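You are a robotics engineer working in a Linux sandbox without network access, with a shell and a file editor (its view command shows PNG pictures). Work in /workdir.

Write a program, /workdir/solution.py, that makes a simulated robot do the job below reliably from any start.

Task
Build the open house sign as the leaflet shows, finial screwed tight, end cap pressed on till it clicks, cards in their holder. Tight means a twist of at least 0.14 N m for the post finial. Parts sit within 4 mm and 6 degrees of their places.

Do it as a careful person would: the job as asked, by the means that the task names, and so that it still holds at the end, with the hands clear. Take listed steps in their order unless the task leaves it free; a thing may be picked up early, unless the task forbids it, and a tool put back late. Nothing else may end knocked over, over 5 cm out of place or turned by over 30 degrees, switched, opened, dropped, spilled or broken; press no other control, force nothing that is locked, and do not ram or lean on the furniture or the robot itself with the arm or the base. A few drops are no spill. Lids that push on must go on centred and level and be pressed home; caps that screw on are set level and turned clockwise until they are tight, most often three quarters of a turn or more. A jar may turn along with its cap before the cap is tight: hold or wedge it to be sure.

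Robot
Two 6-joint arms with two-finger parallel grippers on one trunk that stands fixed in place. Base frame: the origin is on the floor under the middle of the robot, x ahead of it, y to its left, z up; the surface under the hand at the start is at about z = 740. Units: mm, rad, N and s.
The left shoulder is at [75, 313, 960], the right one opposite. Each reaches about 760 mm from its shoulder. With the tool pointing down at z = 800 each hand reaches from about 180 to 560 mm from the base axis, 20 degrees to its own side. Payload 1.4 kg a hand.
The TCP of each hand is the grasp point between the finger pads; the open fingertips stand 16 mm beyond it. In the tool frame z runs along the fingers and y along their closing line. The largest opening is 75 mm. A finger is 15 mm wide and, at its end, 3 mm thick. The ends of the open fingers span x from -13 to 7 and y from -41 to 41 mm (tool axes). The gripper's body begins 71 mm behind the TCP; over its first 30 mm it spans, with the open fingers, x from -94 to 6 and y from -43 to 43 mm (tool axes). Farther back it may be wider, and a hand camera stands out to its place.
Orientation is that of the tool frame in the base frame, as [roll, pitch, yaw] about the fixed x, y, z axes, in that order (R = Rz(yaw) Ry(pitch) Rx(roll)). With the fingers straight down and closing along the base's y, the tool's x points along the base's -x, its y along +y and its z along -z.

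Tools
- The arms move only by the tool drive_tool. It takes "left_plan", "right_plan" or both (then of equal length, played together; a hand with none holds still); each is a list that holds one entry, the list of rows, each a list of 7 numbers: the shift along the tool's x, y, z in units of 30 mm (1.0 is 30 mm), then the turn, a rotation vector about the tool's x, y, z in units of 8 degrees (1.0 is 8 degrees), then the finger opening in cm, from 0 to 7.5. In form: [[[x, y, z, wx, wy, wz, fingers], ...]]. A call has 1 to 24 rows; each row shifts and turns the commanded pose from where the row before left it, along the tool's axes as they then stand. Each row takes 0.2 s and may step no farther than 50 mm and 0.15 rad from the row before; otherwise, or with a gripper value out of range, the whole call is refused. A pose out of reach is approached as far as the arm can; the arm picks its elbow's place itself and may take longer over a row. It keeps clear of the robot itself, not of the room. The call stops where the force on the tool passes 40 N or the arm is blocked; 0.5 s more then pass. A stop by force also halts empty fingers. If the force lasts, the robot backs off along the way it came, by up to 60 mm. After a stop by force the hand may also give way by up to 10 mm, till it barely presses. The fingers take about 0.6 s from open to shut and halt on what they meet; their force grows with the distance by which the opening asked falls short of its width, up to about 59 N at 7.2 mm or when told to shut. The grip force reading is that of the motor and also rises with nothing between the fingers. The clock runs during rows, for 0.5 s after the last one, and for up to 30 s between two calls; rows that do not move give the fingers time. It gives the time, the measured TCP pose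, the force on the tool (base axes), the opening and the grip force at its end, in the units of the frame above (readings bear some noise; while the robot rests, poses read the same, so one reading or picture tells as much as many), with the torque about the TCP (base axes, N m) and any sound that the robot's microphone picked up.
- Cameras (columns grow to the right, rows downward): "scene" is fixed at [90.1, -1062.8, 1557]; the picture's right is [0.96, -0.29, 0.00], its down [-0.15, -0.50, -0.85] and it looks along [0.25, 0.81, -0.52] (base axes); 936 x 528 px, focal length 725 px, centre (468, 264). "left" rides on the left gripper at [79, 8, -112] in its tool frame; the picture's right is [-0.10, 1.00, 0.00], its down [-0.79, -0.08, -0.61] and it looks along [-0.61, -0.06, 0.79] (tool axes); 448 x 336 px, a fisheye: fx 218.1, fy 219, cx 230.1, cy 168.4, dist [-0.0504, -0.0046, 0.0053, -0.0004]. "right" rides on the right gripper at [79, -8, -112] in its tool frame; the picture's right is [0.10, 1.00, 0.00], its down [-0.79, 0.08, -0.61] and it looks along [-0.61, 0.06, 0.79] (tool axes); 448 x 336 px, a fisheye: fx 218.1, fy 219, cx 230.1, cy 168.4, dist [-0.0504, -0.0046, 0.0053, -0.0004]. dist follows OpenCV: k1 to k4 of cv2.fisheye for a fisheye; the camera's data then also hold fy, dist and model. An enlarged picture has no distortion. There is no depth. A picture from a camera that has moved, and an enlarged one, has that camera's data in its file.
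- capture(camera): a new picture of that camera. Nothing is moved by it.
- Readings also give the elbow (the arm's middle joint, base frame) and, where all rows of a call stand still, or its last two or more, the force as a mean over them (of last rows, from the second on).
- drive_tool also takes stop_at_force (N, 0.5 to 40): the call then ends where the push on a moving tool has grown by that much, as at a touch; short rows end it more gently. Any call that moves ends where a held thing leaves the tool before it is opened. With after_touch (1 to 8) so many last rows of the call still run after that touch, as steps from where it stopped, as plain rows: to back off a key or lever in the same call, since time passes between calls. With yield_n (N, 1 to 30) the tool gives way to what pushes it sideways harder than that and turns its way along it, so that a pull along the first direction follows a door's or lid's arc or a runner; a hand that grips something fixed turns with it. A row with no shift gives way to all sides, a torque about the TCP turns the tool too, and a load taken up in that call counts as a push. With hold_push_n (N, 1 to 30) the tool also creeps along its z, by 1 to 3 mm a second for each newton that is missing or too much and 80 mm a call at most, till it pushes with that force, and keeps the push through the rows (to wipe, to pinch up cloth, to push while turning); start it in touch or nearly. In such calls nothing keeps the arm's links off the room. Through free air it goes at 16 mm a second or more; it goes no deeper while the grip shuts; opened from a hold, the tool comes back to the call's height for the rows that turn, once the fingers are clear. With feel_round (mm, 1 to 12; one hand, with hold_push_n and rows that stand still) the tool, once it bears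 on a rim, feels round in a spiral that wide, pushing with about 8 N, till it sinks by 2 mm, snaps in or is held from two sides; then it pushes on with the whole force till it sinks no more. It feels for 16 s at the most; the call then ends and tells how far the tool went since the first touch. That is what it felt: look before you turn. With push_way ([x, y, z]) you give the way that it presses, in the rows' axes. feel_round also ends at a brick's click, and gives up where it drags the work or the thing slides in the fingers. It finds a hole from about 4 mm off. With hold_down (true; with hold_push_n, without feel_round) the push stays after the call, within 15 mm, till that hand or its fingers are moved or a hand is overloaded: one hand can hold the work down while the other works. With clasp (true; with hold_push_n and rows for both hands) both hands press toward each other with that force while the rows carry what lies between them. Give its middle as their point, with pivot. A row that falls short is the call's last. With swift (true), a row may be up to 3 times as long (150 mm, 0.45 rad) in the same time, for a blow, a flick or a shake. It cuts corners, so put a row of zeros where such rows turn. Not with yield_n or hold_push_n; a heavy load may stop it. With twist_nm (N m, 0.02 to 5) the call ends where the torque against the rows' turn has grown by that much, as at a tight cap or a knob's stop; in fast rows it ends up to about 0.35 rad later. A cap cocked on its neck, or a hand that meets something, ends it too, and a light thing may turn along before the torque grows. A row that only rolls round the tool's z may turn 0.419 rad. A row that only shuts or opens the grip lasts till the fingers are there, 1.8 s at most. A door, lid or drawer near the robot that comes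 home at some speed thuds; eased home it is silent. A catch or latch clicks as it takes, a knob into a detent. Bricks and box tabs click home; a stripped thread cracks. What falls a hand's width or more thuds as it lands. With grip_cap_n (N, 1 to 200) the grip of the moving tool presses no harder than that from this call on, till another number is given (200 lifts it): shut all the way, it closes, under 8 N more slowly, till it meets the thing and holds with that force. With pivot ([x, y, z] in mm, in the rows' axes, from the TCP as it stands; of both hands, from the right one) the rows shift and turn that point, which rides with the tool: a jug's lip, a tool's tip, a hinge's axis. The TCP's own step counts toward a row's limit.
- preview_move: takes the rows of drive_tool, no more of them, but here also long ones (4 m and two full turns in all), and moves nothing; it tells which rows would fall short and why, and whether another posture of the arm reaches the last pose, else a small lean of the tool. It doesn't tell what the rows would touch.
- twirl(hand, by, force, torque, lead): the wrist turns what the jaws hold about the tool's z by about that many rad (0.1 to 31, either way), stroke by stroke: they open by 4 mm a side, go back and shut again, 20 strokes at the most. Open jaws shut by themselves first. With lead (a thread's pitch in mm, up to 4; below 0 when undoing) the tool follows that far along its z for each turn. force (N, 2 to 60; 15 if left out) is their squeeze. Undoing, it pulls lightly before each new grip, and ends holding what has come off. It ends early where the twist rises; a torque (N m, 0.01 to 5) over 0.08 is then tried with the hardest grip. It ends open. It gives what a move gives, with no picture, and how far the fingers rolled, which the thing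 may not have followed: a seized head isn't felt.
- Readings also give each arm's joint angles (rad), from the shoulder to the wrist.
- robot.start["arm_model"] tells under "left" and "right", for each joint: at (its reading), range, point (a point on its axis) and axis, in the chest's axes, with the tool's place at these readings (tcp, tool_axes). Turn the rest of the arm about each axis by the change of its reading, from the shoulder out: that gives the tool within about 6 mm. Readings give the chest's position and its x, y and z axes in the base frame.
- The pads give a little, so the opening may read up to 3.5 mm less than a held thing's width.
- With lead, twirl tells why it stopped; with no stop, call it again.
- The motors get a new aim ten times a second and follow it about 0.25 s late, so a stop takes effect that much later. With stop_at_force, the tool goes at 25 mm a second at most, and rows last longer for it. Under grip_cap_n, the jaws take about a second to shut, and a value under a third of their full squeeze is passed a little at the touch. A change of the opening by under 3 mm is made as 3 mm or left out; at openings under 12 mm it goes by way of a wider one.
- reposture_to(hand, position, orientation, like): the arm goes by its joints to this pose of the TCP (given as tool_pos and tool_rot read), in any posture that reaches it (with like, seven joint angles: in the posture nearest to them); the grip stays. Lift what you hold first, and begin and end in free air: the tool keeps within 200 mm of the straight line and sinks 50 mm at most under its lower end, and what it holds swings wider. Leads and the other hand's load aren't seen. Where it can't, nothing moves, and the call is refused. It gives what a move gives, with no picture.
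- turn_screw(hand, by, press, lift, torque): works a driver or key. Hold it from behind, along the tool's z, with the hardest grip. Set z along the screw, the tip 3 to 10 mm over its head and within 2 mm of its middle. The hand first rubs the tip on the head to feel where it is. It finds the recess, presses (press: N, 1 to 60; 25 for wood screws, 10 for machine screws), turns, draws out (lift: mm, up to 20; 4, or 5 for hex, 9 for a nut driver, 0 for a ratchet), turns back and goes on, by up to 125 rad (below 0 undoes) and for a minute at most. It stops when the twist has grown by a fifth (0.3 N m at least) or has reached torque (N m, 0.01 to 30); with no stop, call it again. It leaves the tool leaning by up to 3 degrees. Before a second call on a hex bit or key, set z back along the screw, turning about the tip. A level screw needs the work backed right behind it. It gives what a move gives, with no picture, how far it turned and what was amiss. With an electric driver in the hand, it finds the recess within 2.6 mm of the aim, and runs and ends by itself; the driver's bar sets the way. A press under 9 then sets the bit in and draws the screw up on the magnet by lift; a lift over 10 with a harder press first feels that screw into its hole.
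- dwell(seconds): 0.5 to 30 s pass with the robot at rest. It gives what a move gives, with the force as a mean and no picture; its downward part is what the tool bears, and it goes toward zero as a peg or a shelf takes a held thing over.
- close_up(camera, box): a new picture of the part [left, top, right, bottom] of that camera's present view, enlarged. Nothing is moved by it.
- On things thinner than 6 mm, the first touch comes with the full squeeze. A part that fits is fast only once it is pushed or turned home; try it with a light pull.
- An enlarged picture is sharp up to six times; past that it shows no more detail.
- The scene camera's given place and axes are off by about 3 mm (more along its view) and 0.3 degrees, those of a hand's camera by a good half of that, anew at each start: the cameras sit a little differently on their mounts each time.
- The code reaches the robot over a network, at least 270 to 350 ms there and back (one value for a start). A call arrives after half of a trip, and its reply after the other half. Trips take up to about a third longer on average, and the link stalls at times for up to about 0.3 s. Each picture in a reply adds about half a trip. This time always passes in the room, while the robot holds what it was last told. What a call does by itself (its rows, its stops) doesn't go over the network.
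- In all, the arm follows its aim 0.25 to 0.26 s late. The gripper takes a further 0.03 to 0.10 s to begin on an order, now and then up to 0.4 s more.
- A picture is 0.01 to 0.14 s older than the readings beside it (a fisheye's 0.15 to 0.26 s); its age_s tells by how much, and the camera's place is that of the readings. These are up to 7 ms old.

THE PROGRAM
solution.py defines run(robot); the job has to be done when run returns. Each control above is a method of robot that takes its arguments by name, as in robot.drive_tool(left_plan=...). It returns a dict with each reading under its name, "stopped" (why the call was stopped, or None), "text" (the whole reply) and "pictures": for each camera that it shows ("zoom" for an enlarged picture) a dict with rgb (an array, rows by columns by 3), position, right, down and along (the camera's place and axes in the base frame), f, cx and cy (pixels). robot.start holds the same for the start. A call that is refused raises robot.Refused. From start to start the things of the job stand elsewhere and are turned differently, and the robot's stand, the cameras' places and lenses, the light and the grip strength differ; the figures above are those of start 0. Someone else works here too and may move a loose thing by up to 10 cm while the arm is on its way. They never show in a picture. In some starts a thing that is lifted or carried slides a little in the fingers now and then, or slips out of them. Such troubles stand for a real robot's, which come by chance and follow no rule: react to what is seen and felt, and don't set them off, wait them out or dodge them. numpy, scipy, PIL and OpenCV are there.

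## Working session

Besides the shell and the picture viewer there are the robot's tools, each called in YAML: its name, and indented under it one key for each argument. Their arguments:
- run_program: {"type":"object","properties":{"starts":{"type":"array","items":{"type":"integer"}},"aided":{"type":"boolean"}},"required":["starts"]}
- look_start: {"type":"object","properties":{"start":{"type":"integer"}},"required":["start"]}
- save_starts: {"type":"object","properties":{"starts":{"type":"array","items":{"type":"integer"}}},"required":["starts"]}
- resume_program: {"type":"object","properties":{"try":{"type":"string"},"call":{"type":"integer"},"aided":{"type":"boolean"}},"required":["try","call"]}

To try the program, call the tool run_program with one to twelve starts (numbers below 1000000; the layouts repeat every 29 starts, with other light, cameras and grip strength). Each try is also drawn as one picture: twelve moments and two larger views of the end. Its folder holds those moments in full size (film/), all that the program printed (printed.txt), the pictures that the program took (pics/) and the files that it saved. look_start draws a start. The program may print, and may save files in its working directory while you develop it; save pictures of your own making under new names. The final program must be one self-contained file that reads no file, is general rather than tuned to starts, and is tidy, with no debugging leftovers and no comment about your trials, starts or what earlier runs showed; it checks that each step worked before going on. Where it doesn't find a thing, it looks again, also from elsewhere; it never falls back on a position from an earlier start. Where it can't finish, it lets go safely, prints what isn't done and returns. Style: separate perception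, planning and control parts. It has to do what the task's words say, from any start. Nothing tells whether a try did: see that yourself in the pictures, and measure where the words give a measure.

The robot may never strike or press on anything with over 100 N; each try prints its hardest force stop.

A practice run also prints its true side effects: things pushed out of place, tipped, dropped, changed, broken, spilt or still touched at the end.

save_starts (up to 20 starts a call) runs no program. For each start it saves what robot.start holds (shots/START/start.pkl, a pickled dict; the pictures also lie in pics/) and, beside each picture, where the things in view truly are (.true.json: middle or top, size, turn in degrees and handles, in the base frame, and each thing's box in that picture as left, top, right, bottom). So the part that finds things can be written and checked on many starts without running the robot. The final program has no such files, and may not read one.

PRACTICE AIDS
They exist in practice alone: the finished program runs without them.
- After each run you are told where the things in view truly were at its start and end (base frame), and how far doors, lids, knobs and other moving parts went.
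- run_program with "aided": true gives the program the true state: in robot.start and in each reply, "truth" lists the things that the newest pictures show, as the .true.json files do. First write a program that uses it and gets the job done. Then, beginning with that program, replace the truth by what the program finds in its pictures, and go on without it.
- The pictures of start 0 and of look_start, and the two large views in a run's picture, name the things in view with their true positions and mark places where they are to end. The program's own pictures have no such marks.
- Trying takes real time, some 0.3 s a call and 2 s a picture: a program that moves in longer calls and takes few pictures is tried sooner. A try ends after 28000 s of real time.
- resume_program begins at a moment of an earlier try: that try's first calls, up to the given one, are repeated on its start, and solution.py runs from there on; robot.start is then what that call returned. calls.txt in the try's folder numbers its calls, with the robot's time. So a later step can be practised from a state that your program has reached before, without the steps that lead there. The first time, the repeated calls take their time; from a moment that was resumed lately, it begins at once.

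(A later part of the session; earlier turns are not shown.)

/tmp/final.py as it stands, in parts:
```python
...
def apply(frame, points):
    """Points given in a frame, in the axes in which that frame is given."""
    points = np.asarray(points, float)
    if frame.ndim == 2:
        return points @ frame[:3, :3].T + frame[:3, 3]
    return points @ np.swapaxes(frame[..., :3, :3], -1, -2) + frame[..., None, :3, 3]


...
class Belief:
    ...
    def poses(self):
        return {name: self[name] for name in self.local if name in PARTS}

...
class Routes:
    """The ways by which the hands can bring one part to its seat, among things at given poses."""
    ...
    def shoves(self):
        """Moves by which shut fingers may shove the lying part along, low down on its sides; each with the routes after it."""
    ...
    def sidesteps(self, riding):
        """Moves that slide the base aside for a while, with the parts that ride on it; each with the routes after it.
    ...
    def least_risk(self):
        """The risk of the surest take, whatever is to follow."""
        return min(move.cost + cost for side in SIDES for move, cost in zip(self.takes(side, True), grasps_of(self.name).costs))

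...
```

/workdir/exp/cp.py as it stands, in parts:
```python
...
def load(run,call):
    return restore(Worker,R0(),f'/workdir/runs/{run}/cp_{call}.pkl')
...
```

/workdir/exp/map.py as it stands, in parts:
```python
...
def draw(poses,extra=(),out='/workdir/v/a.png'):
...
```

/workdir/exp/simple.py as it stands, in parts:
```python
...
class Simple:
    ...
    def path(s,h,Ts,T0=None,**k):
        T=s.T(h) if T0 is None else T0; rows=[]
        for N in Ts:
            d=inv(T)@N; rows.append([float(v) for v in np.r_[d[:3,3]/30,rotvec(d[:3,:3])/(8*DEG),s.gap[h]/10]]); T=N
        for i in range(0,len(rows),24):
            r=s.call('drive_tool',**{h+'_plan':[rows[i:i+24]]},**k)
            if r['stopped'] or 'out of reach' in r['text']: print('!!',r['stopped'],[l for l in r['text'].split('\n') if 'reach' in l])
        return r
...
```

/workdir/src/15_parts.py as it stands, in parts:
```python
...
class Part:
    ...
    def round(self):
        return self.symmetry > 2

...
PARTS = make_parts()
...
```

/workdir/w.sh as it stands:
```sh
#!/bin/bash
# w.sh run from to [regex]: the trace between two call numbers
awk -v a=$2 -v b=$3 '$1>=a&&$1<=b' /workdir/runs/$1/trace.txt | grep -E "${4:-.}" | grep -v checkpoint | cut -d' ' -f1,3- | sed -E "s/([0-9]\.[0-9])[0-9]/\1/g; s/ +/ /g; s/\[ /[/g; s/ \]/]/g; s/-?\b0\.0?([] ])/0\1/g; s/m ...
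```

```bash
cd /workdir && cat src/55_grasp.py
```

```text
# ======================================================================================
# Planning: grasps, and the way of a part from where it lies to its seat
# ======================================================================================

APPROACH = 40.0   # the hand comes up to a grasp, and leaves it, along its fingers from this far
LIFT = 25.0       # a part is lifted off, and set down from, this high
STANDOFF = 15.0   # a part is lined up this far before its first touch
RUN_UP = 8.0      # and a shoving fingertip this far
OPEN_TO_TAKE, OPEN_TO_LEAVE = 14.0, 9.0
RASH = 24.0       # a take of higher risk may well leave the part worse off


@dataclass
class Grasps:
    """Tool poses in a part's frame, each with the part's width between the fingers and a cost."""

    tools: np.ndarray
    widths: np.ndarray
    costs: np.ndarray

    def __getitem__(self, which):
        which = np.atleast_1d(which)
        return Grasps(self.tools[which], self.widths[which], self.costs[which])

    def __len__(self):
        return len(self.tools)

    def repeated(self, turns):
        return Grasps((turns[:, None] @ self.tools).reshape(-1, 4, 4), np.tile(self.widths, len(turns)),
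                      np.tile(self.costs, len(turns)))

    def choice(self, more_costs, count):
        """Indices of up to so many cheap and unlike grasps."""
        costs, chosen = self.costs + more_costs, []
        while len(chosen) < count and np.isfinite(costs).any():
            chosen.append(costs.argmin())
            unlike = (self.tools - self.tools[chosen[-1]]) / (0.4, 0.4, 0.4, 25)
            costs = costs + 2 * np.exp(-(unlike ** 2).sum((1, 2)))
            costs[chosen[-1]] = np.inf
        return np.array(chosen, int)


@dataclass
class Move:
    """What is to be done next for a part: 'take', 'shove', 'sidestep', 'place', 'hand over' or 'set down'."""

    kind: str
    cost: float
    part: np.ndarray = None  # the part's pose; of a sidestep, the base's
    side: str = None         # the hand that takes it
    grasp: Grasps = None
    gap: float = None
    risk: float = np.inf     # of a take: its own share of the cost
    tool: np.ndarray = None  # of a shove: the tool's pose at the first touch, and its step from there
    step: np.ndarray = None
    held: str = None         # of a hold on the sign: the part that is held


@functools.cache
def grasps_of(name):
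    part, rows = PARTS[name], []
    space = Space([(part.shape, pose())])
    for middle, line, width, cost in part.pinches:
        across = np.cross(line, Y if line[0] else X)
        for side, depth in itertools.product((1, -1), (0, 5, 9)):
            along = rot(np.arange(0, 360, 10)[:, None] * DEG * line) @ across
            axes = np.stack(np.broadcast_arrays(np.cross(side * line, along), side * line, along), -1)
            tools = pose(middle - depth * along, axes)
            rows += [(tool, width, cost + (depth / 8) ** 2 + 3 * np.exp(-clear))
                     for tool, clear in zip(tools, space.of_hand(tools, width + OPEN_TO_TAKE)) if clear > 0]
    return Grasps(*map(np.array, zip(*rows)))


def reach_cost(room):
    return np.where(room > 0, 6 * np.exp(-np.abs(room) / 0.1), np.inf)


def sweep_costs(arm, space, widths, stations, slack=0.0):
    """The costs of passing stations, each (array of tool poses, opening beyond the width); inf if barred."""
    shape = stations[0][0].shape[:-2]
    widths = np.broadcast_to(widths, shape).ravel()
    alive, room, clear, last = np.arange(len(widths)), np.inf, AMPLE, None
    for tools, extra in stations:
        tools = tools.reshape(-1, 4, 4)[alive]
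        q, room_here = arm.solve(tools)
        room = np.minimum(room, room_here) * (1 if last is None else np.abs(q - last).max(1) < 1.2)
        clear = np.where(room > 0, clear, -1.0)
        for width in np.unique(widths[alive]):
            which = (clear > 0) & (widths[alive] == width)
            clear[which] = np.minimum(clear[which], space.of_hand(tools[which], min(width + extra, WIDEST)) + slack)
        clear[clear > 0] = np.minimum(clear[clear > 0], space.of_limbs(arm.frames(q[clear > 0])) + slack)
        alive, room, last, clear = (values[clear > 0] for values in (alive, room, q, clear))
    costs = np.full(len(widths), np.inf)
    swaying = np.min([space.of_hand(tools.reshape(-1, 4, 4)[alive], 20, 0.17) for tools, _ in stations[::3]], 0)
    costs[alive] = reach_cost(room) + 4 * np.exp(-clear / 2) + 0.25 * np.maximum(-swaying, 0)
    if arm.shunned:
        q = arm.solve(stations[0][0].reshape(-1, 4, 4)[alive])[0]
        costs[alive] += 3 * np.exp(-(norm(q[:, None] - arm.shunned) / 0.45) ** 2).sum(1) ** 2
    return costs.reshape(shape)


def strain_costs(arm, tools, way):
    """Grows with the levers at which a push along a way acts on the soft wrist joints."""
    frames = arm.frames(arm.solve(tools)[0])
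    levers = [dot(np.cross((tools - frames[j])[..., :3, 3], way), frames[j][..., :3, arm.AXES[j]]) for j in (3, 4, 5)]
    return norm(np.stack(levers, -1)) / 20


def wedge_costs(arm, tools, point, way):
    """Grows with the sideways force that the arm's bending makes of a drag at a point; it may jam a sliding part."""
    force = np.linalg.inv(arm.compliance(arm.solve(tools)[0], point) + 0.15 * np.eye(3)) @ way
    return 6 * (norm(np.cross(force, way)) / (force @ way)) ** 2


def plan_hold(name, arms, scenes, more_costs, slack=0.0):
    """The grasp of a part on the sign that suits all scenes (poses of things); more_costs rates grasps for an arm."""
    grasps = grasps_of(name).repeated(PARTS[name].turns[:None if PARTS[name].round else 1])
    moves = [Move("take", np.inf, held=name)]
    for side, arm in arms.items():
        costs = more_costs(arm, grasps)
        for poses in scenes:
            stations = [(poses[name] @ grasps.tools @ pose(-step * Z), OPEN_TO_TAKE) for step in (0, APPROACH / 2, APPROACH)]
            costs = costs + sweep_costs(arm, Space(surroundings(poses, name)), grasps.widths, stations, slack)
        k = costs.argmin()
        moves.append(Move("take", costs[k], scenes[0][name], side, grasps[k], grasps.widths[k] + OPEN_TO_TAKE, held=name))
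    return cheapest(moves)


def plan_brace(arms, poses, point, way):
    """The grasp of the post that best takes up a push."""
    def strain(arm, grasps):
        tools = poses["post"] @ grasps.tools
        return strain_costs(arm, tools, way) + norm(np.cross(tools[:, :3, 3] - point, way)) / 12

    moves = {slack: plan_hold("post", arms, [poses], strain, slack) for slack in (0, 2, 4)}
    return moves[min(moves, key=lambda slack: moves[slack].cost + 3 * slack)]


def plan_regrasp(name, arms, poses):
    """The grasp by which a part that is near its seat is best brought home."""
    def strain(arm, grasps):
        return grasps.costs + (name == "cap") * strain_costs(arm, poses[name] @ grasps.tools, way)

    host = poses[PARTS[name].host]
    way = host[:3, :3] @ PARTS[name].way
    home = shifted(poses[name], way * (way @ (host @ PARTS[name].seat - poses[name])[:3, 3]))
    return plan_hold(name, arms, [poses, {**poses, name: home}], strain, slack=1.5)


def plan_stroke(name, arms, poses):
    """The grasp from which a hand can turn an upright round part farthest clockwise, and that angle."""
    grasps, step, best = grasps_of(name), 10 * DEG, (Move("take", np.inf), 0.0)
    grasps = grasps[grasps.costs < 1.5]
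    parts = poses[name] @ pose(axes=axis_turns(2, -step * np.arange(36)))
    tools = parts[:, None] @ grasps.tools
    for side, arm in arms.items():
        stations = [(tools @ pose(-back * Z), OPEN_TO_TAKE) for back in (0, APPROACH)]
        costs, q = sweep_costs(arm, Space(surroundings(poses, name)), grasps.widths, stations), arm.solve(tools)[0]
        costs[np.abs(q - np.roll(q, 1, 0)).max(-1) > 0.4] = np.inf
        for count in range(1, 16):
            costs = np.maximum(costs, np.roll(costs, -1, 0))
            total = costs + 2 * grasps.costs + 40 / count
            at, k = np.unravel_index(total.argmin(), total.shape)
            if total[at, k] < best[0].cost:
                best = Move("take", total[at, k], parts[at], side, grasps[k], grasps.widths[k] + OPEN_TO_TAKE), count * step
    return best


class Routes:
    """The ways by which the hands can bring one part to its seat, among things at given poses."""

    CHANGE_COST = 6.0
    TRIED = 40

    def __init__(self, name, arms, poses, crowd=(), slack=0.0):
        """The part is not set down among the crowd; slack is taken off the usual margins."""
        self.name, self.part, self.arms, self.poses, self.slack = name, PARTS[name], arms, poses, slack
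        self.space = Space(surroundings(poses, name))
        self.neighbours = Space([thing for thing in (*surroundings(poses, name), *crowd) if thing is not TABLE])
        self.onward = functools.cache(self.onward)
        self.depots = functools.cache(self.depots)

    def among(self, poses):
        """The like routes, with things at other poses."""
        return Routes(self.name, self.arms, poses, slack=self.slack)

    def inland(self, spots):
        """How far spots are from the table's open edges."""
        x, y, _ = apply(inv(self.poses["bench"]), spots).T
        return np.minimum(TABLE_FRONT + y, TABLE_END - np.abs(x))

    def taking(self, side, grasps, parts, slack=0.0):
        """The costs (poses by grasps) of taking the part from, or setting it down at, given poses."""
        tools = parts[..., None, :, :] @ grasps.tools
        stations = [(tools, OPEN_TO_TAKE), (tools @ pose(-APPROACH * Z), OPEN_TO_TAKE), (shifted(tools, LIFT * Z), 0)]
        return sweep_costs(self.arms[side], self.space, grasps.widths, stations, self.slack + slack)

    def shuts_freely(self, tool, grasp, extra):
        """Whether fingers that are open by an extra width meet nothing as they shut, nor the part as it turns between them."""
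        gaps = np.minimum(grasp.widths[0] + np.arange(0, extra, 15), WIDEST)
        return (self.neighbours.clearance(tool @ inv(grasp.tools), part_skin(self.name))[0] > -2
                and all(self.space.of_hand(tool[None], gap)[0] > -self.slack - 1 for gap in gaps))

    def takes(self, side, skewed):
        """For each grasp, the best move that takes the part from where it is.

        In a skewed grasp the fingers come askew, and the part turns into line as they shut. Only at a
        thin wall may they lean far.
        """
        grasps, at = grasps_of(self.name), self.poses[self.name]
        middle = apply(at, self.part.shape.middle)
        outward = np.cross(unit((middle - self.arms[side].origin) * (1, 1, 0)), Z)
        in_rack = apply(at, self.part.shape.vertices)[:, 2].min() > TABLE_TOP + 2.5
        skews = [(0, 0)]
        if skewed and (in_rack or self.part.round):
            skews += [(0, 4)] if in_rack else [(0, 8), (0, 16)]
        elif skewed:
            skews = [*itertools.product((0, -15, 15, -30, 30, -42, 42), (0, 8))]
            skews += [(0, lean) for lean in range(20, 46, 3)] * (self.name == "holder")
        moves, whole = [Move("take", np.inf)] * len(grasps), Space(surroundings(self.poses))
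        for yaw, lean in skews:
            parts = turned(turned(at, yaw * DEG * Z, middle), lean * DEG * outward, middle) @ self.part.turns
            tools = parts[:, None] @ grasps.tools
            pivot = (0, 0, lean / 4 if lean < 20 else 12, 1)
            tools[..., :3, 3] += (((at @ self.part.turns)[:, None] @ grasps.tools - tools) @ pivot)[..., :3]
            extra = OPEN_TO_TAKE + abs(yaw) + (lean if lean < 20 else 6)
            stations = [(tools, extra), (tools @ pose(-APPROACH * Z), extra), (shifted(tools, LIFT * Z), extra)]
            space = whole if yaw or lean >= 20 else self.space
            costs = sweep_costs(self.arms[side], space, grasps.widths, stations, self.slack) + abs(yaw) / 6 + lean / 3
            costs[:, np.where(grasps.widths > 6, lean >= 20, yaw != 0 or lean == 8)] = np.inf
            for turn, k in np.argwhere(np.isfinite(costs)) if yaw else ():
                if costs[turn, k] < moves[k].cost and not self.shuts_freely(tools[turn, k], grasps[k], extra):
                    costs[turn, k] = np.inf
            for k, turn in enumerate(costs.argmin(0)):
                if costs[turn, k] < moves[k].cost:
                    moves[k] = Move("take", costs[turn, k], tools[turn, k] @ inv(grasps.tools[k]), side, grasps[k],
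                                    min(grasps.widths[k] + extra, WIDEST))
        return moves

    def places(self, side, grasps, slack=0.0):
        host = self.poses[self.part.host]
        back = -host[:3, :3] @ self.part.way
        seats = host @ self.part.seat @ self.part.turns
        tools = shifted(seats, self.part.spare * back)[:, None] @ grasps.tools
        way_in = np.linspace(self.part.travel + STANDOFF - self.part.spare, 0, 2 + int(self.part.travel / 40))
        stations = [(shifted(tools, step * back), 0) for step in way_in]
        stations += [(tools @ pose(-step * Z), OPEN_TO_LEAVE) for step in (0, APPROACH / 3, APPROACH)]
        costs = sweep_costs(self.arms[side], self.space, grasps.widths, stations, self.slack + slack)
        nose, eyes = apply(seats[0], self.part.noses[0]), (tools @ (*CAMERA_SPOT, 1))[..., :3]
        if back[2] > 0.9:  # the hand's own camera should look down into the mouth
            costs += 8 * np.maximum(0.35 - unit(eyes - nose)[..., 2], 0)
            costs += 6 * is_hidden(nose + (self.part.travel + 8) * back, eyes, surroundings(self.poses, self.name))
        if self.name == "cap":
            costs += strain_costs(self.arms[side], tools, back)
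        if self.name == "panel":
            costs += wedge_costs(self.arms[side], tools, nose, back)
        return [Move("place", costs[turn, k], seats[turn]) for k, turn in enumerate(costs.argmin(0))]

    def hand_overs(self, side, grasps, changes):
        other = OTHER[side]
        takers = self.onward(other, changes)
        takers = takers[takers.choice(0, self.TRIED)]
        random = np.random.default_rng(0)
        parts = pose(random.uniform((330, -90, 900), (440, 90, 1080), (900, 3)),
                     Rotation.random(900, random).as_matrix()) @ pose(-self.part.shape.middle)
        parts = parts[self.space.clearance(parts, part_skin(self.name)) >= AMPLE]
        risks = 8 * np.exp(-self.inland(apply(parts, [self.part.shape.middle])[:, 0]) / 45)

        def meeting_costs(hand, held):
            tools = parts[:, None] @ held.tools
            stations = [(tools @ pose(-step * Z), 2 * OPEN_TO_TAKE) for step in (0, APPROACH)]
            return sweep_costs(self.arms[hand], self.space, held.widths, stations, -15)

        giving, taking, moves = meeting_costs(side, grasps), meeting_costs(other, takers) + takers.costs, []
        for k, tool in enumerate(grasps.tools):
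            giver = Space(hand_bodies(tool, grasps.widths[k]) + hand_bodies(tool, grasps.widths[k] + OPEN_TO_TAKE)[:2])
            clear = np.full(len(takers), AMPLE)
            for width, extra in itertools.product(np.unique(takers.widths), (0, OPEN_TO_TAKE)):
< truncated lines 279-297 >
...bodies).of_limbs(taker.frames(q)), *Space(bodies[:len(LIMBS)]).of_arm(taker, q, WIDEST)) > 12:
                things = bodies + surroundings({**self.poses, self.name: parts[at]})
                if not at_hand or find_path(taker, Space(things), WIDEST, None, PARKED[OTHER[side]], q[1], 2):
                    return Move("hand over", costs[at, k] + self.CHANGE_COST, parts[at], OTHER[side], takers[k],
                                min(takers.widths[k] + OPEN_TO_TAKE, WIDEST))
        return Move("hand over", np.inf)

    def free_poses(self, lying):
        """Slides and turns of a pose to the roomiest spots of the table, and the room there."""
        spots = np.array([(x, y, 0) for x in range(260, 570, 25) for y in range(-400, 401, 25)])
        spots = spots[self.inland(spots) > 85]
        parts = pose(spots[:, None], rot(np.arange(0, 360, 20)[:, None] * DEG * Z)) @ lying
        clear = self.neighbours.clearance(parts.reshape(-1, 4, 4), part_skin(self.name), 20.0).reshape(parts.shape[:2])
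        merit, chosen = np.median(clear, 1) - 0.06 * norm(spots - (340, 0, 0)), []
        for _ in range(6):
            chosen.append(merit.argmax())
            merit[norm(spots - spots[chosen[-1]]) < 70] = -np.inf
        return parts[chosen][clear[chosen] > 0], clear[chosen][clear[chosen] > 0]

    def forms(self, grasps, rest):
        """Those equal forms of grasps that keep the hand off the table at a resting part, and the grasp of each."""
        forms = grasps.repeated(self.part.turns[:1 if abs(rest[2, 2]) > 0.99 else None])
        free = np.flatnonzero(Space([TABLE]).of_hand(resting(self.name, rest) @ forms.tools, 40) > -self.slack - 2)
        return forms[free], free % len(grasps)

    def depots(self, way, changes):
        """Free poses on the table in one of the part's rests, each with the cost of getting from there to the seat."""
        rest = self.part.rests[way]
        parts, clear = self.free_poses(resting(self.name, rest))
        costs = np.full(len(parts), np.inf)
        for side in SIDES:
            takers = self.forms(self.onward(side, changes), rest)[0]
            takers = takers[Space([TABLE]).of_hand(resting(self.name, rest) @ takers.tools, 40) > 0.5]
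            takers = takers[takers.choice(0, self.TRIED)]
            costs = np.minimum(costs, (self.taking(side, takers, parts) + takers.costs).min(1, initial=np.inf))
        costs += self.part.steady[way] + 2 - 2 * clear / AMPLE
        return parts[np.isfinite(costs)], costs[np.isfinite(costs)]

    def set_downs_at(self, side, grasps, rest, parts, onward, slack):
        (forms, owners), moves = self.forms(grasps, rest), [Move("set down", np.inf)] * len(grasps)
        costs = self.taking(side, forms, parts, slack).T + onward + self.CHANGE_COST
        for tool, k, row in zip(forms.tools, owners, costs):
            if row.min(initial=np.inf) < moves[k].cost:
                moves[k] = Move("set down", row.min(), parts[row.argmin()] @ tool @ inv(grasps.tools[k]))
        return moves

    def set_downs(self, side, grasps, changes, slack=0.0):
        options = [self.set_downs_at(side, grasps, self.part.rests[way], *self.depots(way, changes), slack)
                   for way in range(len(self.part.steady))]
        return [cheapest(moves) for moves in zip(*options)]

    def any_set_down(self, side, grasp):
        """A move that lays the part anywhere on the table, if need be with the fingers straight down."""
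        for rest in (*self.part.rests[not self.part.steady:], INVERTED @ grasp.tools[0, :3, :3].T):
            move = self.set_downs_at(side, grasp, rest, self.free_poses(resting(self.name, rest))[0], 0, 2.0)[0]
            if np.isfinite(move.cost):
                break
        return move

    def from_hand(self, side, grasps, changes, slack=0.0):
        """For each grasp, the best next move, with at most so many changes of grasp to come."""
        options = [self.places(side, grasps, slack)]
        if changes and len(grasps) and not self.part.round:
            options.append(self.hand_overs(side, grasps, changes - 1))
        if changes and len(grasps) and self.part.steady:
            options.append(self.set_downs(side, grasps, changes - 1, slack))
        return [cheapest(moves) for moves in zip(*options)]

    def onward(self, side, changes):
        """The grasps from which a hand gets the part to its seat, with their whole costs."""
        grasps = grasps_of(self.name)
        if changes:
            grasps = grasps[grasps.choice(0, 2 * self.TRIED)]
        costs = grasps.costs + [move.cost for move in self.from_hand(side, grasps, changes)]
        return Grasps(grasps.tools, grasps.widths, costs)[np.isfinite(costs)]

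    def best_take(self, sequel, skewed, count=None):
        """The best move that takes the part up; sequel gives the moves that would follow grasps."""
        grasps, moves = grasps_of(self.name), [Move("take", np.inf)]
        for side in SIDES:
            takes = self.takes(side, skewed)
            costs = np.array([move.cost for move in takes])
            chosen, risks = grasps.choice(costs, count) if count else np.flatnonzero(np.isfinite(costs)), costs + grasps.costs
            if len(chosen):
                moves += [replace(takes[k], cost=risks[k] + then.cost, risk=risks[k])
                          for k, then in zip(chosen, sequel(side, grasps[chosen]))]
        return cheapest(moves)

    def pushed(self, spot, step):
        """Where the part comes to lie when a fingertip shoves one spot of it by a step."""
        at, gyration = self.poses[self.name], 0.62 * self.part.shape.radius
        for k in range(10):
            middle = apply(at, self.part.shape.middle)
            lever = np.cross(Z, spot + k * step / 10 - middle) / gyration
            slide = np.linalg.solve(np.eye(3) + np.outer(lever, lever), step / 10)
            at = shifted(turned(at, lever @ slide / gyration * Z, middle), slide)
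        return at

    def shoves(self):
        """Moves by which shut fingers may shove the lying part along, low down on its sides; each with the routes after it."""
        at, whole = self.poses[self.name], Space(surroundings(self.poses))
        points = apply(at, self.part.shape.vertices)
        ahead = unit(min(at[:3, :3].T, key=lambda axis: abs(axis[2])) * (1, 1, 0))
        for quarter, share, length in itertools.product(range(4), (0.12, 0.5, 0.88), (20, 40)):
            way = rot(quarter * np.pi / 2 * Z) @ ahead
            axes = np.c_[way, np.cross(way, Z), -Z]
            low, high = (points @ axes).min(0), (points @ axes).max(0)
            spot = axes @ (low[0], low[1] + share * (high[1] - low[1]), high[2] - min(6, (high[2] - low[2]) / 2))
            pushed = self.pushed(spot, length * way)
            if self.neighbours.clearance(pushed[None], part_skin(self.name))[0] < 2:
                continue
            leans = np.array([axes @ rot(yaw * DEG * Z) @ rot(lean * DEG * Y) @ rot(roll * DEG * Z) for yaw in range(-150, 181, 30)
                              for lean in (0, 20, 35, 50) for roll in (0, 90, -90)])
            tips = corners((-5, -3, FINGERTIP), (6, 3, FINGERTIP)) @ np.swapaxes(leans, 1, 2) @ axes
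            tools = pose(spot - np.c_[tips[..., 0].max(1), tips[..., 1].mean(1), tips[..., 2].max(1)] @ axes.T, leans)
            starts = shifted(tools, -RUN_UP * way)
            for side, arm in self.arms.items():
                costs = (sweep_costs(arm, whole, 0, [(starts, 0), (shifted(starts, APPROACH * Z), 0)])
                         + sweep_costs(arm, self.space, 0, [(starts, 0), (shifted(tools, length * way), 0)]))
                if np.isfinite(costs).any():
                    move = Move("shove", 3 + costs.min() / 3, pushed, side, tool=tools[costs.argmin()], step=length * way)
                    yield move, self.among({**self.poses, self.name: pushed})

    def sidesteps(self, riding):
        """Moves that slide the base aside for a while, with the parts that ride on it; each with the routes after it.

        Loose parts that lie in the base's way are to be put aside first.
        """
        poses = self.poses
        sunk = shifted(poses[self.name], -8 * Z)[None]
        if not riding or Space([(PARTS["base"].shape, poses["base"])]).clearance(sunk, part_skin(self.name))[0] < -3:
            return
        for step in (*50 * circle(12), *90 * circle(16), *120 * circle(24)):
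            goal = shifted(poses["base"], step)
            met = in_way_of_base(poses, goal, riding)
            left = {name: at for name, at in poses.items() if name not in met}
            if (self.inland(goal[:3, 3]) > 160 and all(PARTS[name].host and PARTS[name].steady and name != self.name for name in met)
                    and np.isfinite(plan_slide(self.arms, left, goal, riding).cost)):
                short_of_goal = shifted(goal, -6 * unit(step))
                yield Move("sidestep", 2 + norm(step) / 40 + len(met), goal), self.among(slid(left, short_of_goal, riding))

    def least_risk(self):
        """The risk of the surest take, whatever is to follow."""
        return min(move.cost + cost for side in SIDES for move, cost in zip(self.takes(side, True), grasps_of(self.name).costs))

    def eased(self, take, riding):
        """A take, or rather a move that leads to a surer one; failing both, a shove that brings a far part nearer."""
        def stretch(side, at):
            return norm((apply(at, self.part.shape.middle) - self.arms[side].origin)[:2])

        shoves = list(self.shoves())
        options = [(move.cost + then.least_risk(), move, then) for move, then in (*shoves, *self.sidesteps(riding))]
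        for hope, move, then in sorted(options, key=lambda option: option[0])[:6]:
            if hope < take.risk and move.cost + then.first_move().risk < take.risk:
                return move
        for move, _ in shoves:
            far, before = stretch(move.side, move.part), stretch(move.side, self.poses[self.name])
            if 480 < far < before - 10:
                take = cheapest([take, replace(move, cost=1000 + move.cost + far - before)])
        return take

    def first_move(self):
        best = Move("take", np.inf)
        for changes, skewed, enough in ((0, False, 7), (0, True, 10), (1, False, 15), (1, True, 22), (2, True, 0)):
            take = self.best_take(functools.partial(self.from_hand, changes=changes), skewed, changes and self.TRIED)
            best = cheapest([best, take])
            if best.cost < enough:
                break
        return best

    def next_move(self, side, grasp):
        best = Move("place", np.inf)
        for changes in range(3):
            best = cheapest([best, *self.from_hand(side, grasp, changes, slack=2.0)])
            if best.cost < 8 + 14 * changes:
                break
        return best


def cheapest(moves):
    return min(moves, key=lambda move: move.cost)


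# ======================================================================================
# Planning: looking ahead to later steps
# ======================================================================================

STEPS = ("post", "arm", "peg", "panel", "cap", "rider", "finial", "holder", "cards")


class Staging(Routes):
    """The ways to bring a part to a spot from which later routes lead on."""

    def __init__(self, later, poses):
        super().__init__(later.name, later.arms, poses, slack=later.slack)
        self.later, self.depots = later, later.depots

    def among(self, poses):
        return Staging(self.later, poses)

    def from_hand(self, side, grasps, changes, slack=0.0):
        return self.set_downs(side, grasps, changes // 2, slack)

    def first_move(self):
        return self.best_take(functools.partial(self.from_hand, changes=0), True, self.TRIED)


def slid(poses, goal, riding):
    """Where things will be once the base has been slid to a goal with the parts that ride on it."""
    return {**poses, **{name: goal @ inv(poses["base"]) @ poses[name] for name in ("base", *riding)}}


def foreseen(poses, base, name):
    """Where things will be when a part's turn comes, with the base at a given pose."""
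    poses = {**poses, "base": base}
    for earlier in STEPS[:STEPS.index(name)]:
        poses[earlier] = poses[PARTS[earlier].host] @ PARTS[earlier].seat
    return poses


def in_way_of_base(poses, goal, riding=STEPS[:2]):
    """The things that the base would meet on its way to a goal, once some parts ride on it."""
    track = np.array([between(poses["base"], goal, share) for share in (0, 0.5, 1)])
    gaps = {name: Space([(PARTS[name].shape, at)]).clearance(track, part_skin("base")) for name, at in poses.items()}
    return {name for name, gap in gaps.items() if gap.min() < min(10, gap[0] - 1)} - {"base", *riding}


def seat_costs(arms, poses, base):
    """The costs of reaching those seats that are hard to reach, with the base at a given pose."""
    fixtures = {name: at for name, at in poses.items() if not PARTS[name].host}
    routes = (Routes(name, arms, foreseen(fixtures, base, name)) for name in ("peg", "panel", "rider", "holder", "cards"))
    return np.array([min(each.onward(side, 0).costs.min(initial=40) for side in SIDES) for each in routes])


def is_handy(arms, poses):
    return seat_costs(arms, poses, poses["base"]).max() < 9.5


def plan_base(arms, poses):
    """A pose of the base, close to where it is, at which the hands reach all the later seats."""
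    def option(pull, yaw):
        for aside in (0, -12, 12):
            goal = nudged(poses["base"], np.r_[-pull, aside, 0, 0, 0, yaw * DEG])
            met = in_way_of_base(poses, goal)
            if all(PARTS[name].host and name not in RACK_SLOTS for name in met):
                return goal, seat_costs(arms, poses, goal).sum() + 5 * len(met) + pull / 20 + abs(yaw) / 6
        return None, 200

    if is_handy(arms, poses):
        return poses["base"]
    goals, costs = zip(*(option(pull, yaw) for pull in (0, 21, 42) for yaw in range(-18, 22, 3)))
    costs = ndimage.convolve1d(np.reshape(costs, (3, -1)), (0.2, 0.6, 0.2), mode="nearest")
    return goals[costs.argmin()] if costs.min() < min(seat_costs(arms, poses, poses["base"]).sum(), 120) else poses["base"]


def plan_slide(arms, poses, goal, riding):
    """The grasp by which the base is best slid to a goal.

    It is a low one. Pushed toward the edge near its post the sign tips easily, unless the fingers shut along the push.
    """
    def tipping(arm, grasps):
        tools = poses[name] @ grasps.tools
        pushing = max(way @ poses["base"][:3, 1], 0) * (1 - np.abs(tools[:, :3, 1] @ poses["base"][:3, 1]))
        return grasps.costs if name == "base" else grasps.tools[:, 2, 3] / 10 * (1 + 1.5 * pushing)

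    name, way = "post" if "post" in riding else "base", unit((goal - poses["base"])[:3, 3])
    return plan_hold(name, arms, [poses, slid(poses, goal, riding)], tipping)
```

```bash
cd /workdir && ./w.sh 055_start203 671 1500 "MOVE|TROUBLE|checkpoint|UNSURE|PLACED" | cut -c1-200 | head -40; cat exp/map.py
```

```text
695 TROUBLE the rider isnt seen on the sign
735 UNSURE 0 []
735 MOVE rider take None inf inf 2.0 
735 TROUBLE no way is found to bring the rider to its place
754 UNSURE 0 []
754 MOVE rider take None inf inf 2.0 
754 TROUBLE no way is found to bring the rider to its place
772 UNSURE 0 []
772 MOVE rider shove left 994.6 inf 2.0 
797 UNSURE 0 []
797 MOVE rider take None inf inf 2.0 
797 TROUBLE no way is found to bring the rider to its place
816 UNSURE 0 []
816 PLACED finial 3.5 0.1 0.3
966 MOVE panel reseat right 2.6 2.6 0.5 0.4
1007 PLACED panel -0.4 0.5 0.6
1007 MOVE rider take None inf inf 2.0 
1007 TROUBLE no way is found to bring the rider to its place
1028 UNSURE 0 []
1028 MOVE rider take None inf inf 2.0 
1028 TROUBLE no way is found to bring the rider to its place
1047 UNSURE 0 []
1047 MOVE rider take None inf inf 2.0 
1047 TROUBLE no way is found to bring the rider to its place
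1065 UNSURE 0 []
1065 MOVE rider take None inf inf 2.0 
1065 TROUBLE no way is found to bring the rider to its place
1083 UNSURE 0 []
1083 MOVE rider take None inf inf 2.0 
1083 TROUBLE no way is found to bring the rider to its place
1101 UNSURE 0 []
1101 MOVE rider take None inf inf 2.0 
1101 TROUBLE no way is found to bring the rider to its place
1119 UNSURE 0 []
1119 MOVE holder take right 13.9 1.4 
1133 MOVE holder set down right 12.4 inf 
1146 MOVE holder take left 6.4 1.9 
1161 MOVE holder place left 3.7 inf 
1194 PLACED holder 0 0.2 0.1
1194 MOVE rider take None inf inf 2.0 
import sys; sys.path.insert(0,'/workdir/exp')
from cp import *
def draw(poses,extra=(),out='/workdir/v/a.png'):
    im=np.full((600,1100,3),255,'u1'); P=lambda p:np.c_[550-p[:,1],800-p[:,0]].astype(np.int32)
    for x in range(200,801,100): cv2.line(im,(0,800-x),(1100,800-x),(230,230,230)); cv2.putText(im,str(x),(0,800-x),0,.4,(0,0,0))
    for y in range(-500,501,100): cv2.line(im,(550-y,0),(550-y,600),(230,230,230)); cv2.putText(im,str(y),(550-y,595),0,.4,(0,0,0))
    for (n,T),c in [(i,(0,0,0)) for i in poses.items()]+[(e,(0,0,255)) for e in extra]:
        if n=='bench': continue
        for h in PARTS[n].shape.hulls: cv2.polylines(im,[cv2.convexHull(P(apply(T,h)))],True,c)
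        if c==(0,0,0): cv2.putText(im,n,tuple(P(apply(T,PARTS[n].shape.middle[None]))[0].tolist()),0,.45,(200,0,0))
    cv2.imwrite(out,im)
if __name__=='__main__':
    os.chdir('/tmp'); w=load(sys.argv[1],int(sys.argv[2])); B=w.belief; poses=B.poses(); name='holder'
    base=nudged(w.base_home if w.base_home is not None else B['base'],np.r_[-21,0,0,0,0,-6*DEG])
    later=Routes(name,B.arms,foreseen(poses,base,name),surroundings(poses,name),0)
    ps,cl=later.free_poses(resting(name,UPRIGHT)); d,c=later.depots(0,0); print(len(ps),len(d),c)
    draw(poses,[(name,T) for T in d]+[('base',base)])
```

```bash
cd /workdir && cat > exp/t9.py <<'E'
import sys,time; sys.path.insert(0,'/workdir/exp')
from cp import *
from map import draw
os.chdir('/tmp'); w=load(sys.argv[1],int(sys.argv[2])); B=w.belief; poses=B.poses(); name=sys.argv[3]
draw(poses); print(poses[name], apply(poses[name],PARTS[name].shape.middle), w.built)
r=Routes(name,B.arms,poses,slack=2.0); t=time.time()
print('risk',r.least_risk())
bare=Routes(name,B.arms,{k:v for k,v in poses.items() if k in(name,'bench')},slack=2.0); print('bare',bare.least_risk())
for m,then in r.shoves(): print('shove',m.side,m.step,round(m.cost,1),apply(m.part,PARTS[name].shape.middle),then.least_risk())
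for m,then in r.sidesteps(w.built): print('side',(m.part-poses['base'])[:2,3],round(m.cost,1),then.least_risk())
print(time.time()-t)
E
python3 exp/t9.py 055_start203 735 rider; cat src/15_parts.py
```

```text
[[ -1.     0.     0.04 619.02]
 [ -0.04  -0.    -1.    42.78]
 [ -0.    -1.     0.   741.94]
 [  0.     0.     0.     1.  ]] [619.63  26.79 741.99] ['base', 'post', 'arm', 'peg', 'panel', 'cap', 'finial']
risk inf
bare inf
shove left [  0.76 -19.99   0.  ] 9.1 [623.61  18.06 741.99] inf
side [12.94 48.3 ] 3.2 inf
side [-12.94  48.3 ] 3.2 inf
side [-35.36  35.36] 3.2 inf
side [-48.3   12.94] 3.2 inf
side [-48.3  -12.94] 3.2 inf
side [-35.36 -35.36] 3.2 inf
side [-12.94 -48.3 ] 4.2 inf
side [ 12.94 -48.3 ] 4.2 inf
side [-74.83  50.  ] 4.2 inf
side [-88.27  17.56] 4.2 inf
side [-88.27 -17.56] 4.2 inf
side [-74.83 -50.  ] 5.2 inf
side [-50.   -74.83] 5.2 inf
side [-17.56 -88.27] 5.2 inf
side [ 17.56 -88.27] 5.2 inf
side [-110.87   45.92] 5.0 inf
side [-110.87  -45.92] 5.0 inf
side [-95.2  -73.05] 6.0 inf
side [-73.05 -95.2 ] 6.0 inf
side [ -45.92 -110.87] 6.0 inf
side [ -15.66 -118.97] 6.0 inf
side [  15.66 -118.97] 6.0 inf
side [  45.92 -110.87] 6.0 inf
19.916727781295776
# ======================================================================================
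# Models: the parts of the sign
# ======================================================================================
# A part's frame is as in the finished sign: x along the sign's arm, z up.

TABLE_TOP = 740.0
TABLE_FRONT, TABLE_END = 280.0, 540.0  # how far the table reaches in front of the base, and to either side
UPRIGHT, ON_SIDE, ON_END, INVERTED = np.eye(3), rot(X * np.pi / 2), rot(-Y * np.pi / 2), rot(X * np.pi)


@dataclass
class Part:
    """A part's looks, where it may be pinched, and how it joins its host."""

    shape: Shape
    paint: int                 # the colour by which it is found
    symmetry: int              # turns about z that leave it the same
    rests: tuple = (UPRIGHT,)  # ways to stand or lie, the usual one first
    pinches: tuple = ()        # (middle, closing line, width, cost)
    host: str = None
    seat: np.ndarray = None    # its pose in the host's frame
    way: np.ndarray = None     # the way in, in the host's frame
    travel: float = 0.0        # from the first touch to the seat
    noses: tuple = ((0, 0, 0),)  # the points of the part that enter, one after the other
    corner: tuple = None       # from the nose to a corner, if it is to enter corner first
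    inset: tuple = (3.5,) * 3  # that corner is set this far inside the mouth
    hollow: bool = False       # the nose goes round its host, not into it
    steady: tuple = (0,)       # the costs of setting it down in the first of these ways
    bite: float = 4.0          # this deep in a mouth, it is surely in
    spare: float = 0.0         # it may be let go this far short of the seat
    lift: float = 0.0          # on its way in it rides this far above the seat
    yaws: tuple = (0, 360)     # the range of degrees by which it may be turned in its usual rest
    footing: float = 0.0       # it first stands in the rack, this far above the table

    @property
    def round(self):
        return self.symmetry > 2

    @property
    def turns(self):
        return pose(axes=rot(np.arange(self.symmetry)[:, None] * Z * 2 * np.pi / self.symmetry))


def make_parts():
    base = Shape().block((-130, -65, 0), (130, 65, 22), BROWN, 3, [((-109.7, -52.7, 17), (-10.3, -25.3, 22))])
    base.block((-108, 2, 18), (-62, 48, 56), WHITE, 3, [((-99.3, 10.7, 18), (-70.7, 39.3, 56))])
    base.sticker((5, -49, 22.5), (115, -31, 22.5), LABEL, Z)
    bench = Shape().solid(corners((-900, 440, 0), (900, 500, 900)), ANY).solid(corners((565, -190, 0), (900, 440, 165)), ANY)
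    rack = Shape().block((-80, -65, 0), (80, 65, 18), TAN, 1, [((-70.4, -53.2, 4), (21.3, -38.3, 18))])
    rack.hole((57.5, -30, 18), Z, 4.5)
    leaflet = Shape().wedge([(x, y, z) for x in (-210, 210) for y, z in ((-97, 1), (-95, 0), (50, 265), (52, 264))], WHITE)
    leaflet.solid(np.array([(side * x, y, z) for side in (-1, 1) for x, y, z in ((208, -94, 0), (190, 45, 240), (190, 96, 0))], float), ANY)
    post = Shape().block((-14, -14, 0), (14, 14, 200), WHITE, 1.5, [((-14, -8.25, 150.2), (14, 8.25, 172.5))])
    post.rod(pose(), [(2.9, 200), (2.9, 210), (2, 211)], BRASS)
    arm = Shape().block((-56, -8, -28), (186, 8, 0), WHITE, 1, [((43, -2.85, -8), (130, 2.85, 0)),
                                                               ((-56, -8, -28), (0, 8, -22))])
    arm.hole((-39.5, 0, 0), Z, 4.1).rod(pose((186, 0, -14), ON_END.T), [(5, 0), (5, 8.6), (3.6, 10)], BRASS)
    arm.line(np.array([-56.0, -8, -22]), np.array([-56.0, 8, -22]), -X, -Z, 1)
    for side in (-Y, Y):
        arm.line(8 * side + (-56, 0, -22), 8 * side + (0, 0, -22), side, -Z, 1)
    arm.edges = arm.edges[arm.distance(arm.edges[:, :3]) < 0.5]
    peg = Shape().rod(pose(), [(2.7, 0), (3.85, 1.3), (3.85, 26)], BRASS).rod(pose(), [(8, 26), (8, 38), (6, 40)], BRASS)
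    panel = Shape().block((-65, -2.5, 0), (65, 2.5, 79), TEAL, 0.5)
    for x in (-52, 52):
        panel.block((x - 5, -12.3, 85.7), (x + 5, 12.3, 122.7), BRASS, 1, [((x - 5, -9.15, 88.8), (x + 5, 9.15, 119.7))])
        panel.solid(corners((x - 4, -2.5, 79), (x + 4, 2.5, 85.7)), BRASS)
    cap = Shape().rod(pose(), [(15, 0), (15, 11.5)], BLACK).dome((0, 0, 11.5), (15, 15, 7.5), BLACK)
    cap.edges = cap.edges[cap.edges[:, 2] < 1]
    rider = Shape().block((-42, -2.5, 0), (42, 2.5, 32), RED, 1)
    finial = Shape().rod(pose(), [(16, 0), (16, 11)], WHITE, 0.3).dome((0, 0, 27), (15, 15, 15), WHITE)
    finial.hole((0, 0, 0), -Z, 3.3)
    holder = Shape().block((-49, -13, 0), (49, 13, 28), TAN, 1, [((-45.5, -7.5, 4), (45.5, 7.5, 28))])
    cards = Shape().block((-44.5, -6.5, 0), (44.5, 6.5, 51), WHITE, 1)
    return {
        "base": Part(base, BROWN, 1, pinches=[((-85, 25, 47), line, 46, 0) for line in (X, Y)]),
        "bench": Part(bench, ANY, 1),  # the wall behind the table and the counter beside it, from where the base first lies
        "rack": Part(rack, TAN, 1),
        "leaflet": Part(leaflet, ANY, 1, yaws=(-180, -45)),
        "post": Part(post, WHITE, 2, (ON_END, ON_SIDE),
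                     [((0, 0, z), line, 28, abs(z - 90) / 20) for z in (25, 80, 100, 120, 140, 185) for line in (X, Y)]
                     + [((0, 0, 160), Y, 28, 3.5)],
                     "base", pose((-85, 25, 12)), -Z, 44, corner=(14, 14, 0)),
        "arm": Part(arm, WHITE, 1, (UPRIGHT, ON_SIDE, ON_SIDE.T, INVERTED),
                    [((x, 0, -14), line, width, abs(x - 55) / 30) for x in (20, 45, 70, 95, 120, 145, 170)
                     for line, width in ((Y, 16), (Z, 28))],
                    "post", pose((14, 0, 172.3)), -X, 56, [(-56, 0, -11)], (0, 8, 11)),
        "peg": Part(peg, BRASS, 24, (UPRIGHT, rot(X * 81 * DEG), INVERTED),
                    [((x, 0, 33 + abs(x) / 2), Y, 16, abs(x) / 2) for x in (-2, 0, 2)] + [((0, 0, 8), Y, 7.7, 1)],
                    "arm", pose((-39.5, 0, -26)), -Z, 26, steady=(5, 0), spare=10),
        "panel": Part(panel, TEAL, 1, (UPRIGHT, rot(X * 83.5 * DEG), rot(-X * 83.5 * DEG)),
                      [((x, 0, z), Y, width, cost) for x in (-52, 52)
                       for z, width, cost in ((106, 24.6, 0), (68, 5, 0.6), (40, 5, 1.5), (15, 5, 2.5))]
                      + [((x, y, 104.2), Z, 37, 12) for x in (-52, 52) for y in (-11.5, 11.5)]
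                      + [((x, 0, 106), X, 10, 0.5) for x in (-52, 52)] + [((0, 0, 67), Y, 5, 0)],
                      "arm", pose((86.5, 0, -119.7)), -X, 156.5, [(-57, 0, 104.2), (47, 0, 104.2)], (0, 8, 14),
                      hollow=True, steady=(), lift=1.4, yaws=(-200, -20), footing=4),
        "cap": Part(cap, BLACK, 24, (UPRIGHT, ON_SIDE, INVERTED), [((0, 0, 8), Y, 30, 0), ((0, 0, 10), Y, 30, 0.2)],
                    "arm", pose((186, 0, -14), ON_END.T), -X, 10, bite=-1),
        "rider": Part(rider, RED, 1, (UPRIGHT, ON_SIDE, ON_SIDE.T, INVERTED),
                      [((x, 0, 22), Y, 5, abs(x) / 60) for x in (-32, -16, 0, 16, 32)]
                      + [((x, y, 16), Z, 32, 2) for x in (-25, 25) for y in (-4, 4)],
                      "arm", pose((86.5, 0, -8)), -Z, 8, corner=(42, 2.5, 0), inset=(0, 2.5, 0),
                      steady=(4,), yaws=(-200, -20), footing=8),
        "finial": Part(finial, WHITE, 24, (rot(X * 93 * DEG), UPRIGHT), [((0, 0, 9), Y, 32, 0), ((0, 0, 28), Y, 30, 2)],
                       "post", pose((0, 0, 200)), -Z, 11, steady=(1, 0), bite=1.2),
        "holder": Part(holder, TAN, 2, (UPRIGHT, ON_SIDE, INVERTED),
                       [((x, 0, 16), Y, 26, abs(x) / 60) for x in (-36, -18, 0, 18, 36)]
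                       + [((x, 0, 14), Z, 28, 1) for x in (-36, 0, 36)]
                       + [((x, y, 28), Y, 5.5, 12) for x in (-20, 20) for y in (-10.25, 10.25)],
                       "base", pose((-60, -39, 17)), -Z, 5, corner=(49, 13, 0), bite=2.5),
        "cards": Part(cards, WHITE, 2, (UPRIGHT, ON_SIDE),
                      [((x, 0, 38), Y, 13, abs(x) / 60) for x in (-32, -16, 0, 16, 32)]
                      + [((x, y, 25.5), Z, 51, 6) for x in (-25, 25) for y in (-3.5, 3.5)],
                      "holder", pose((0, 0, 4)), -Z, 24, corner=(44.5, 6.5, 0)),
    }


PARTS = make_parts()
# How far each part may shift and turn in its seat, in its own axes.
PLAY = {"post": spread(0.2, 0.6), "arm": spread((1, 0.2, 0.2), 0.6), "peg": spread(0.2, 1),
        "panel": spread((2.5, 2, 0.2), (1.2, 0.2, 0.6)), "cap": spread(0.1, 0.3), "rider": spread((1, 0.2, 0.2), (3, 0.3, 0.3)),
        "finial": spread(0.1, 0.3), "holder": spread(0.4, 0.4), "cards": spread(0.6, (2, 0.3, 0.7))}
# Patches with print or an opening, which tell apart poses that have the same outline.
MARKS = {"post": [((x, -12, 146), (x, 12, 177)) for x in (-14, 14)],
         "arm": [((45, -6, 0), (128, 6, 0)), ((-47, -6, 0), (-32, 6, 0))],
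         "rider": [((-35, y, 20), (35, y, 27.5)) for y in (-2.5, 2.5)],
         "holder": [((-43, -11, 28), (43, 11, 28))],
         "cards": [((-38, y, 29), (38, y, 46)) for y in (-6.5, 6.5)],
         "cap": []}
RACK_SLOTS = {"panel": pose((0, 41.5, 4)), "rider": pose((-26, 0, 8))}
TABLE = (Shape().solid(corners((-400, -1500, 0), (1500, 1500, TABLE_TOP)), GREEN), pose())


def is_same_place(name, one, other, mm, degrees):
    """Whether two poses of a part are alike at its middle, but for turns that leave it the same."""
    middle = pose(PARTS[name].shape.middle)
    return any(alike(one @ turn @ middle, other @ middle, mm, degrees) for turn in PARTS[name].turns)


def twins_of(name):
    """The motions that leave a part's bulk where it is, whatever becomes of its details."""
    part = PARTS[name]
    bulk = np.vstack(list(itertools.compress(part.shape.hulls, np.equal(part.shape.paints, part.paint))))
    size, middle = np.ptp(bulk, axis=0), (bulk.min(0) + bulk.max(0)) / 2
    return [turned(pose(), turn.as_rotvec(), middle) for turn in Rotation.create_group("C2" if part.round else "O", "X")
            if np.abs(np.abs(turn.apply(size)) - size).max() < 3]


def cocked_poses(name):
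    """Poses, in its host's frame, of a part that has tipped over to one side just after its first touch."""
    part = PARTS[name]
    at = shifted(part.seat, (3 - part.travel) * part.way)
    tilts = min(14 / part.shape.radius, 25 * DEG) * circle(4) @ rot(swing(Z, part.way)).T
    return np.array([turned(at, tilt, apply(at, part.noses[0])) for tilt in tilts])


def resting(name, rest):
    """The pose of a part that rests on the table with its middle over the origin."""
    shape = PARTS[name].shape
    return pose((TABLE_TOP - ((shape.vertices - shape.middle) @ rest[2]).min()) * Z, rest) @ pose(-shape.middle)
```

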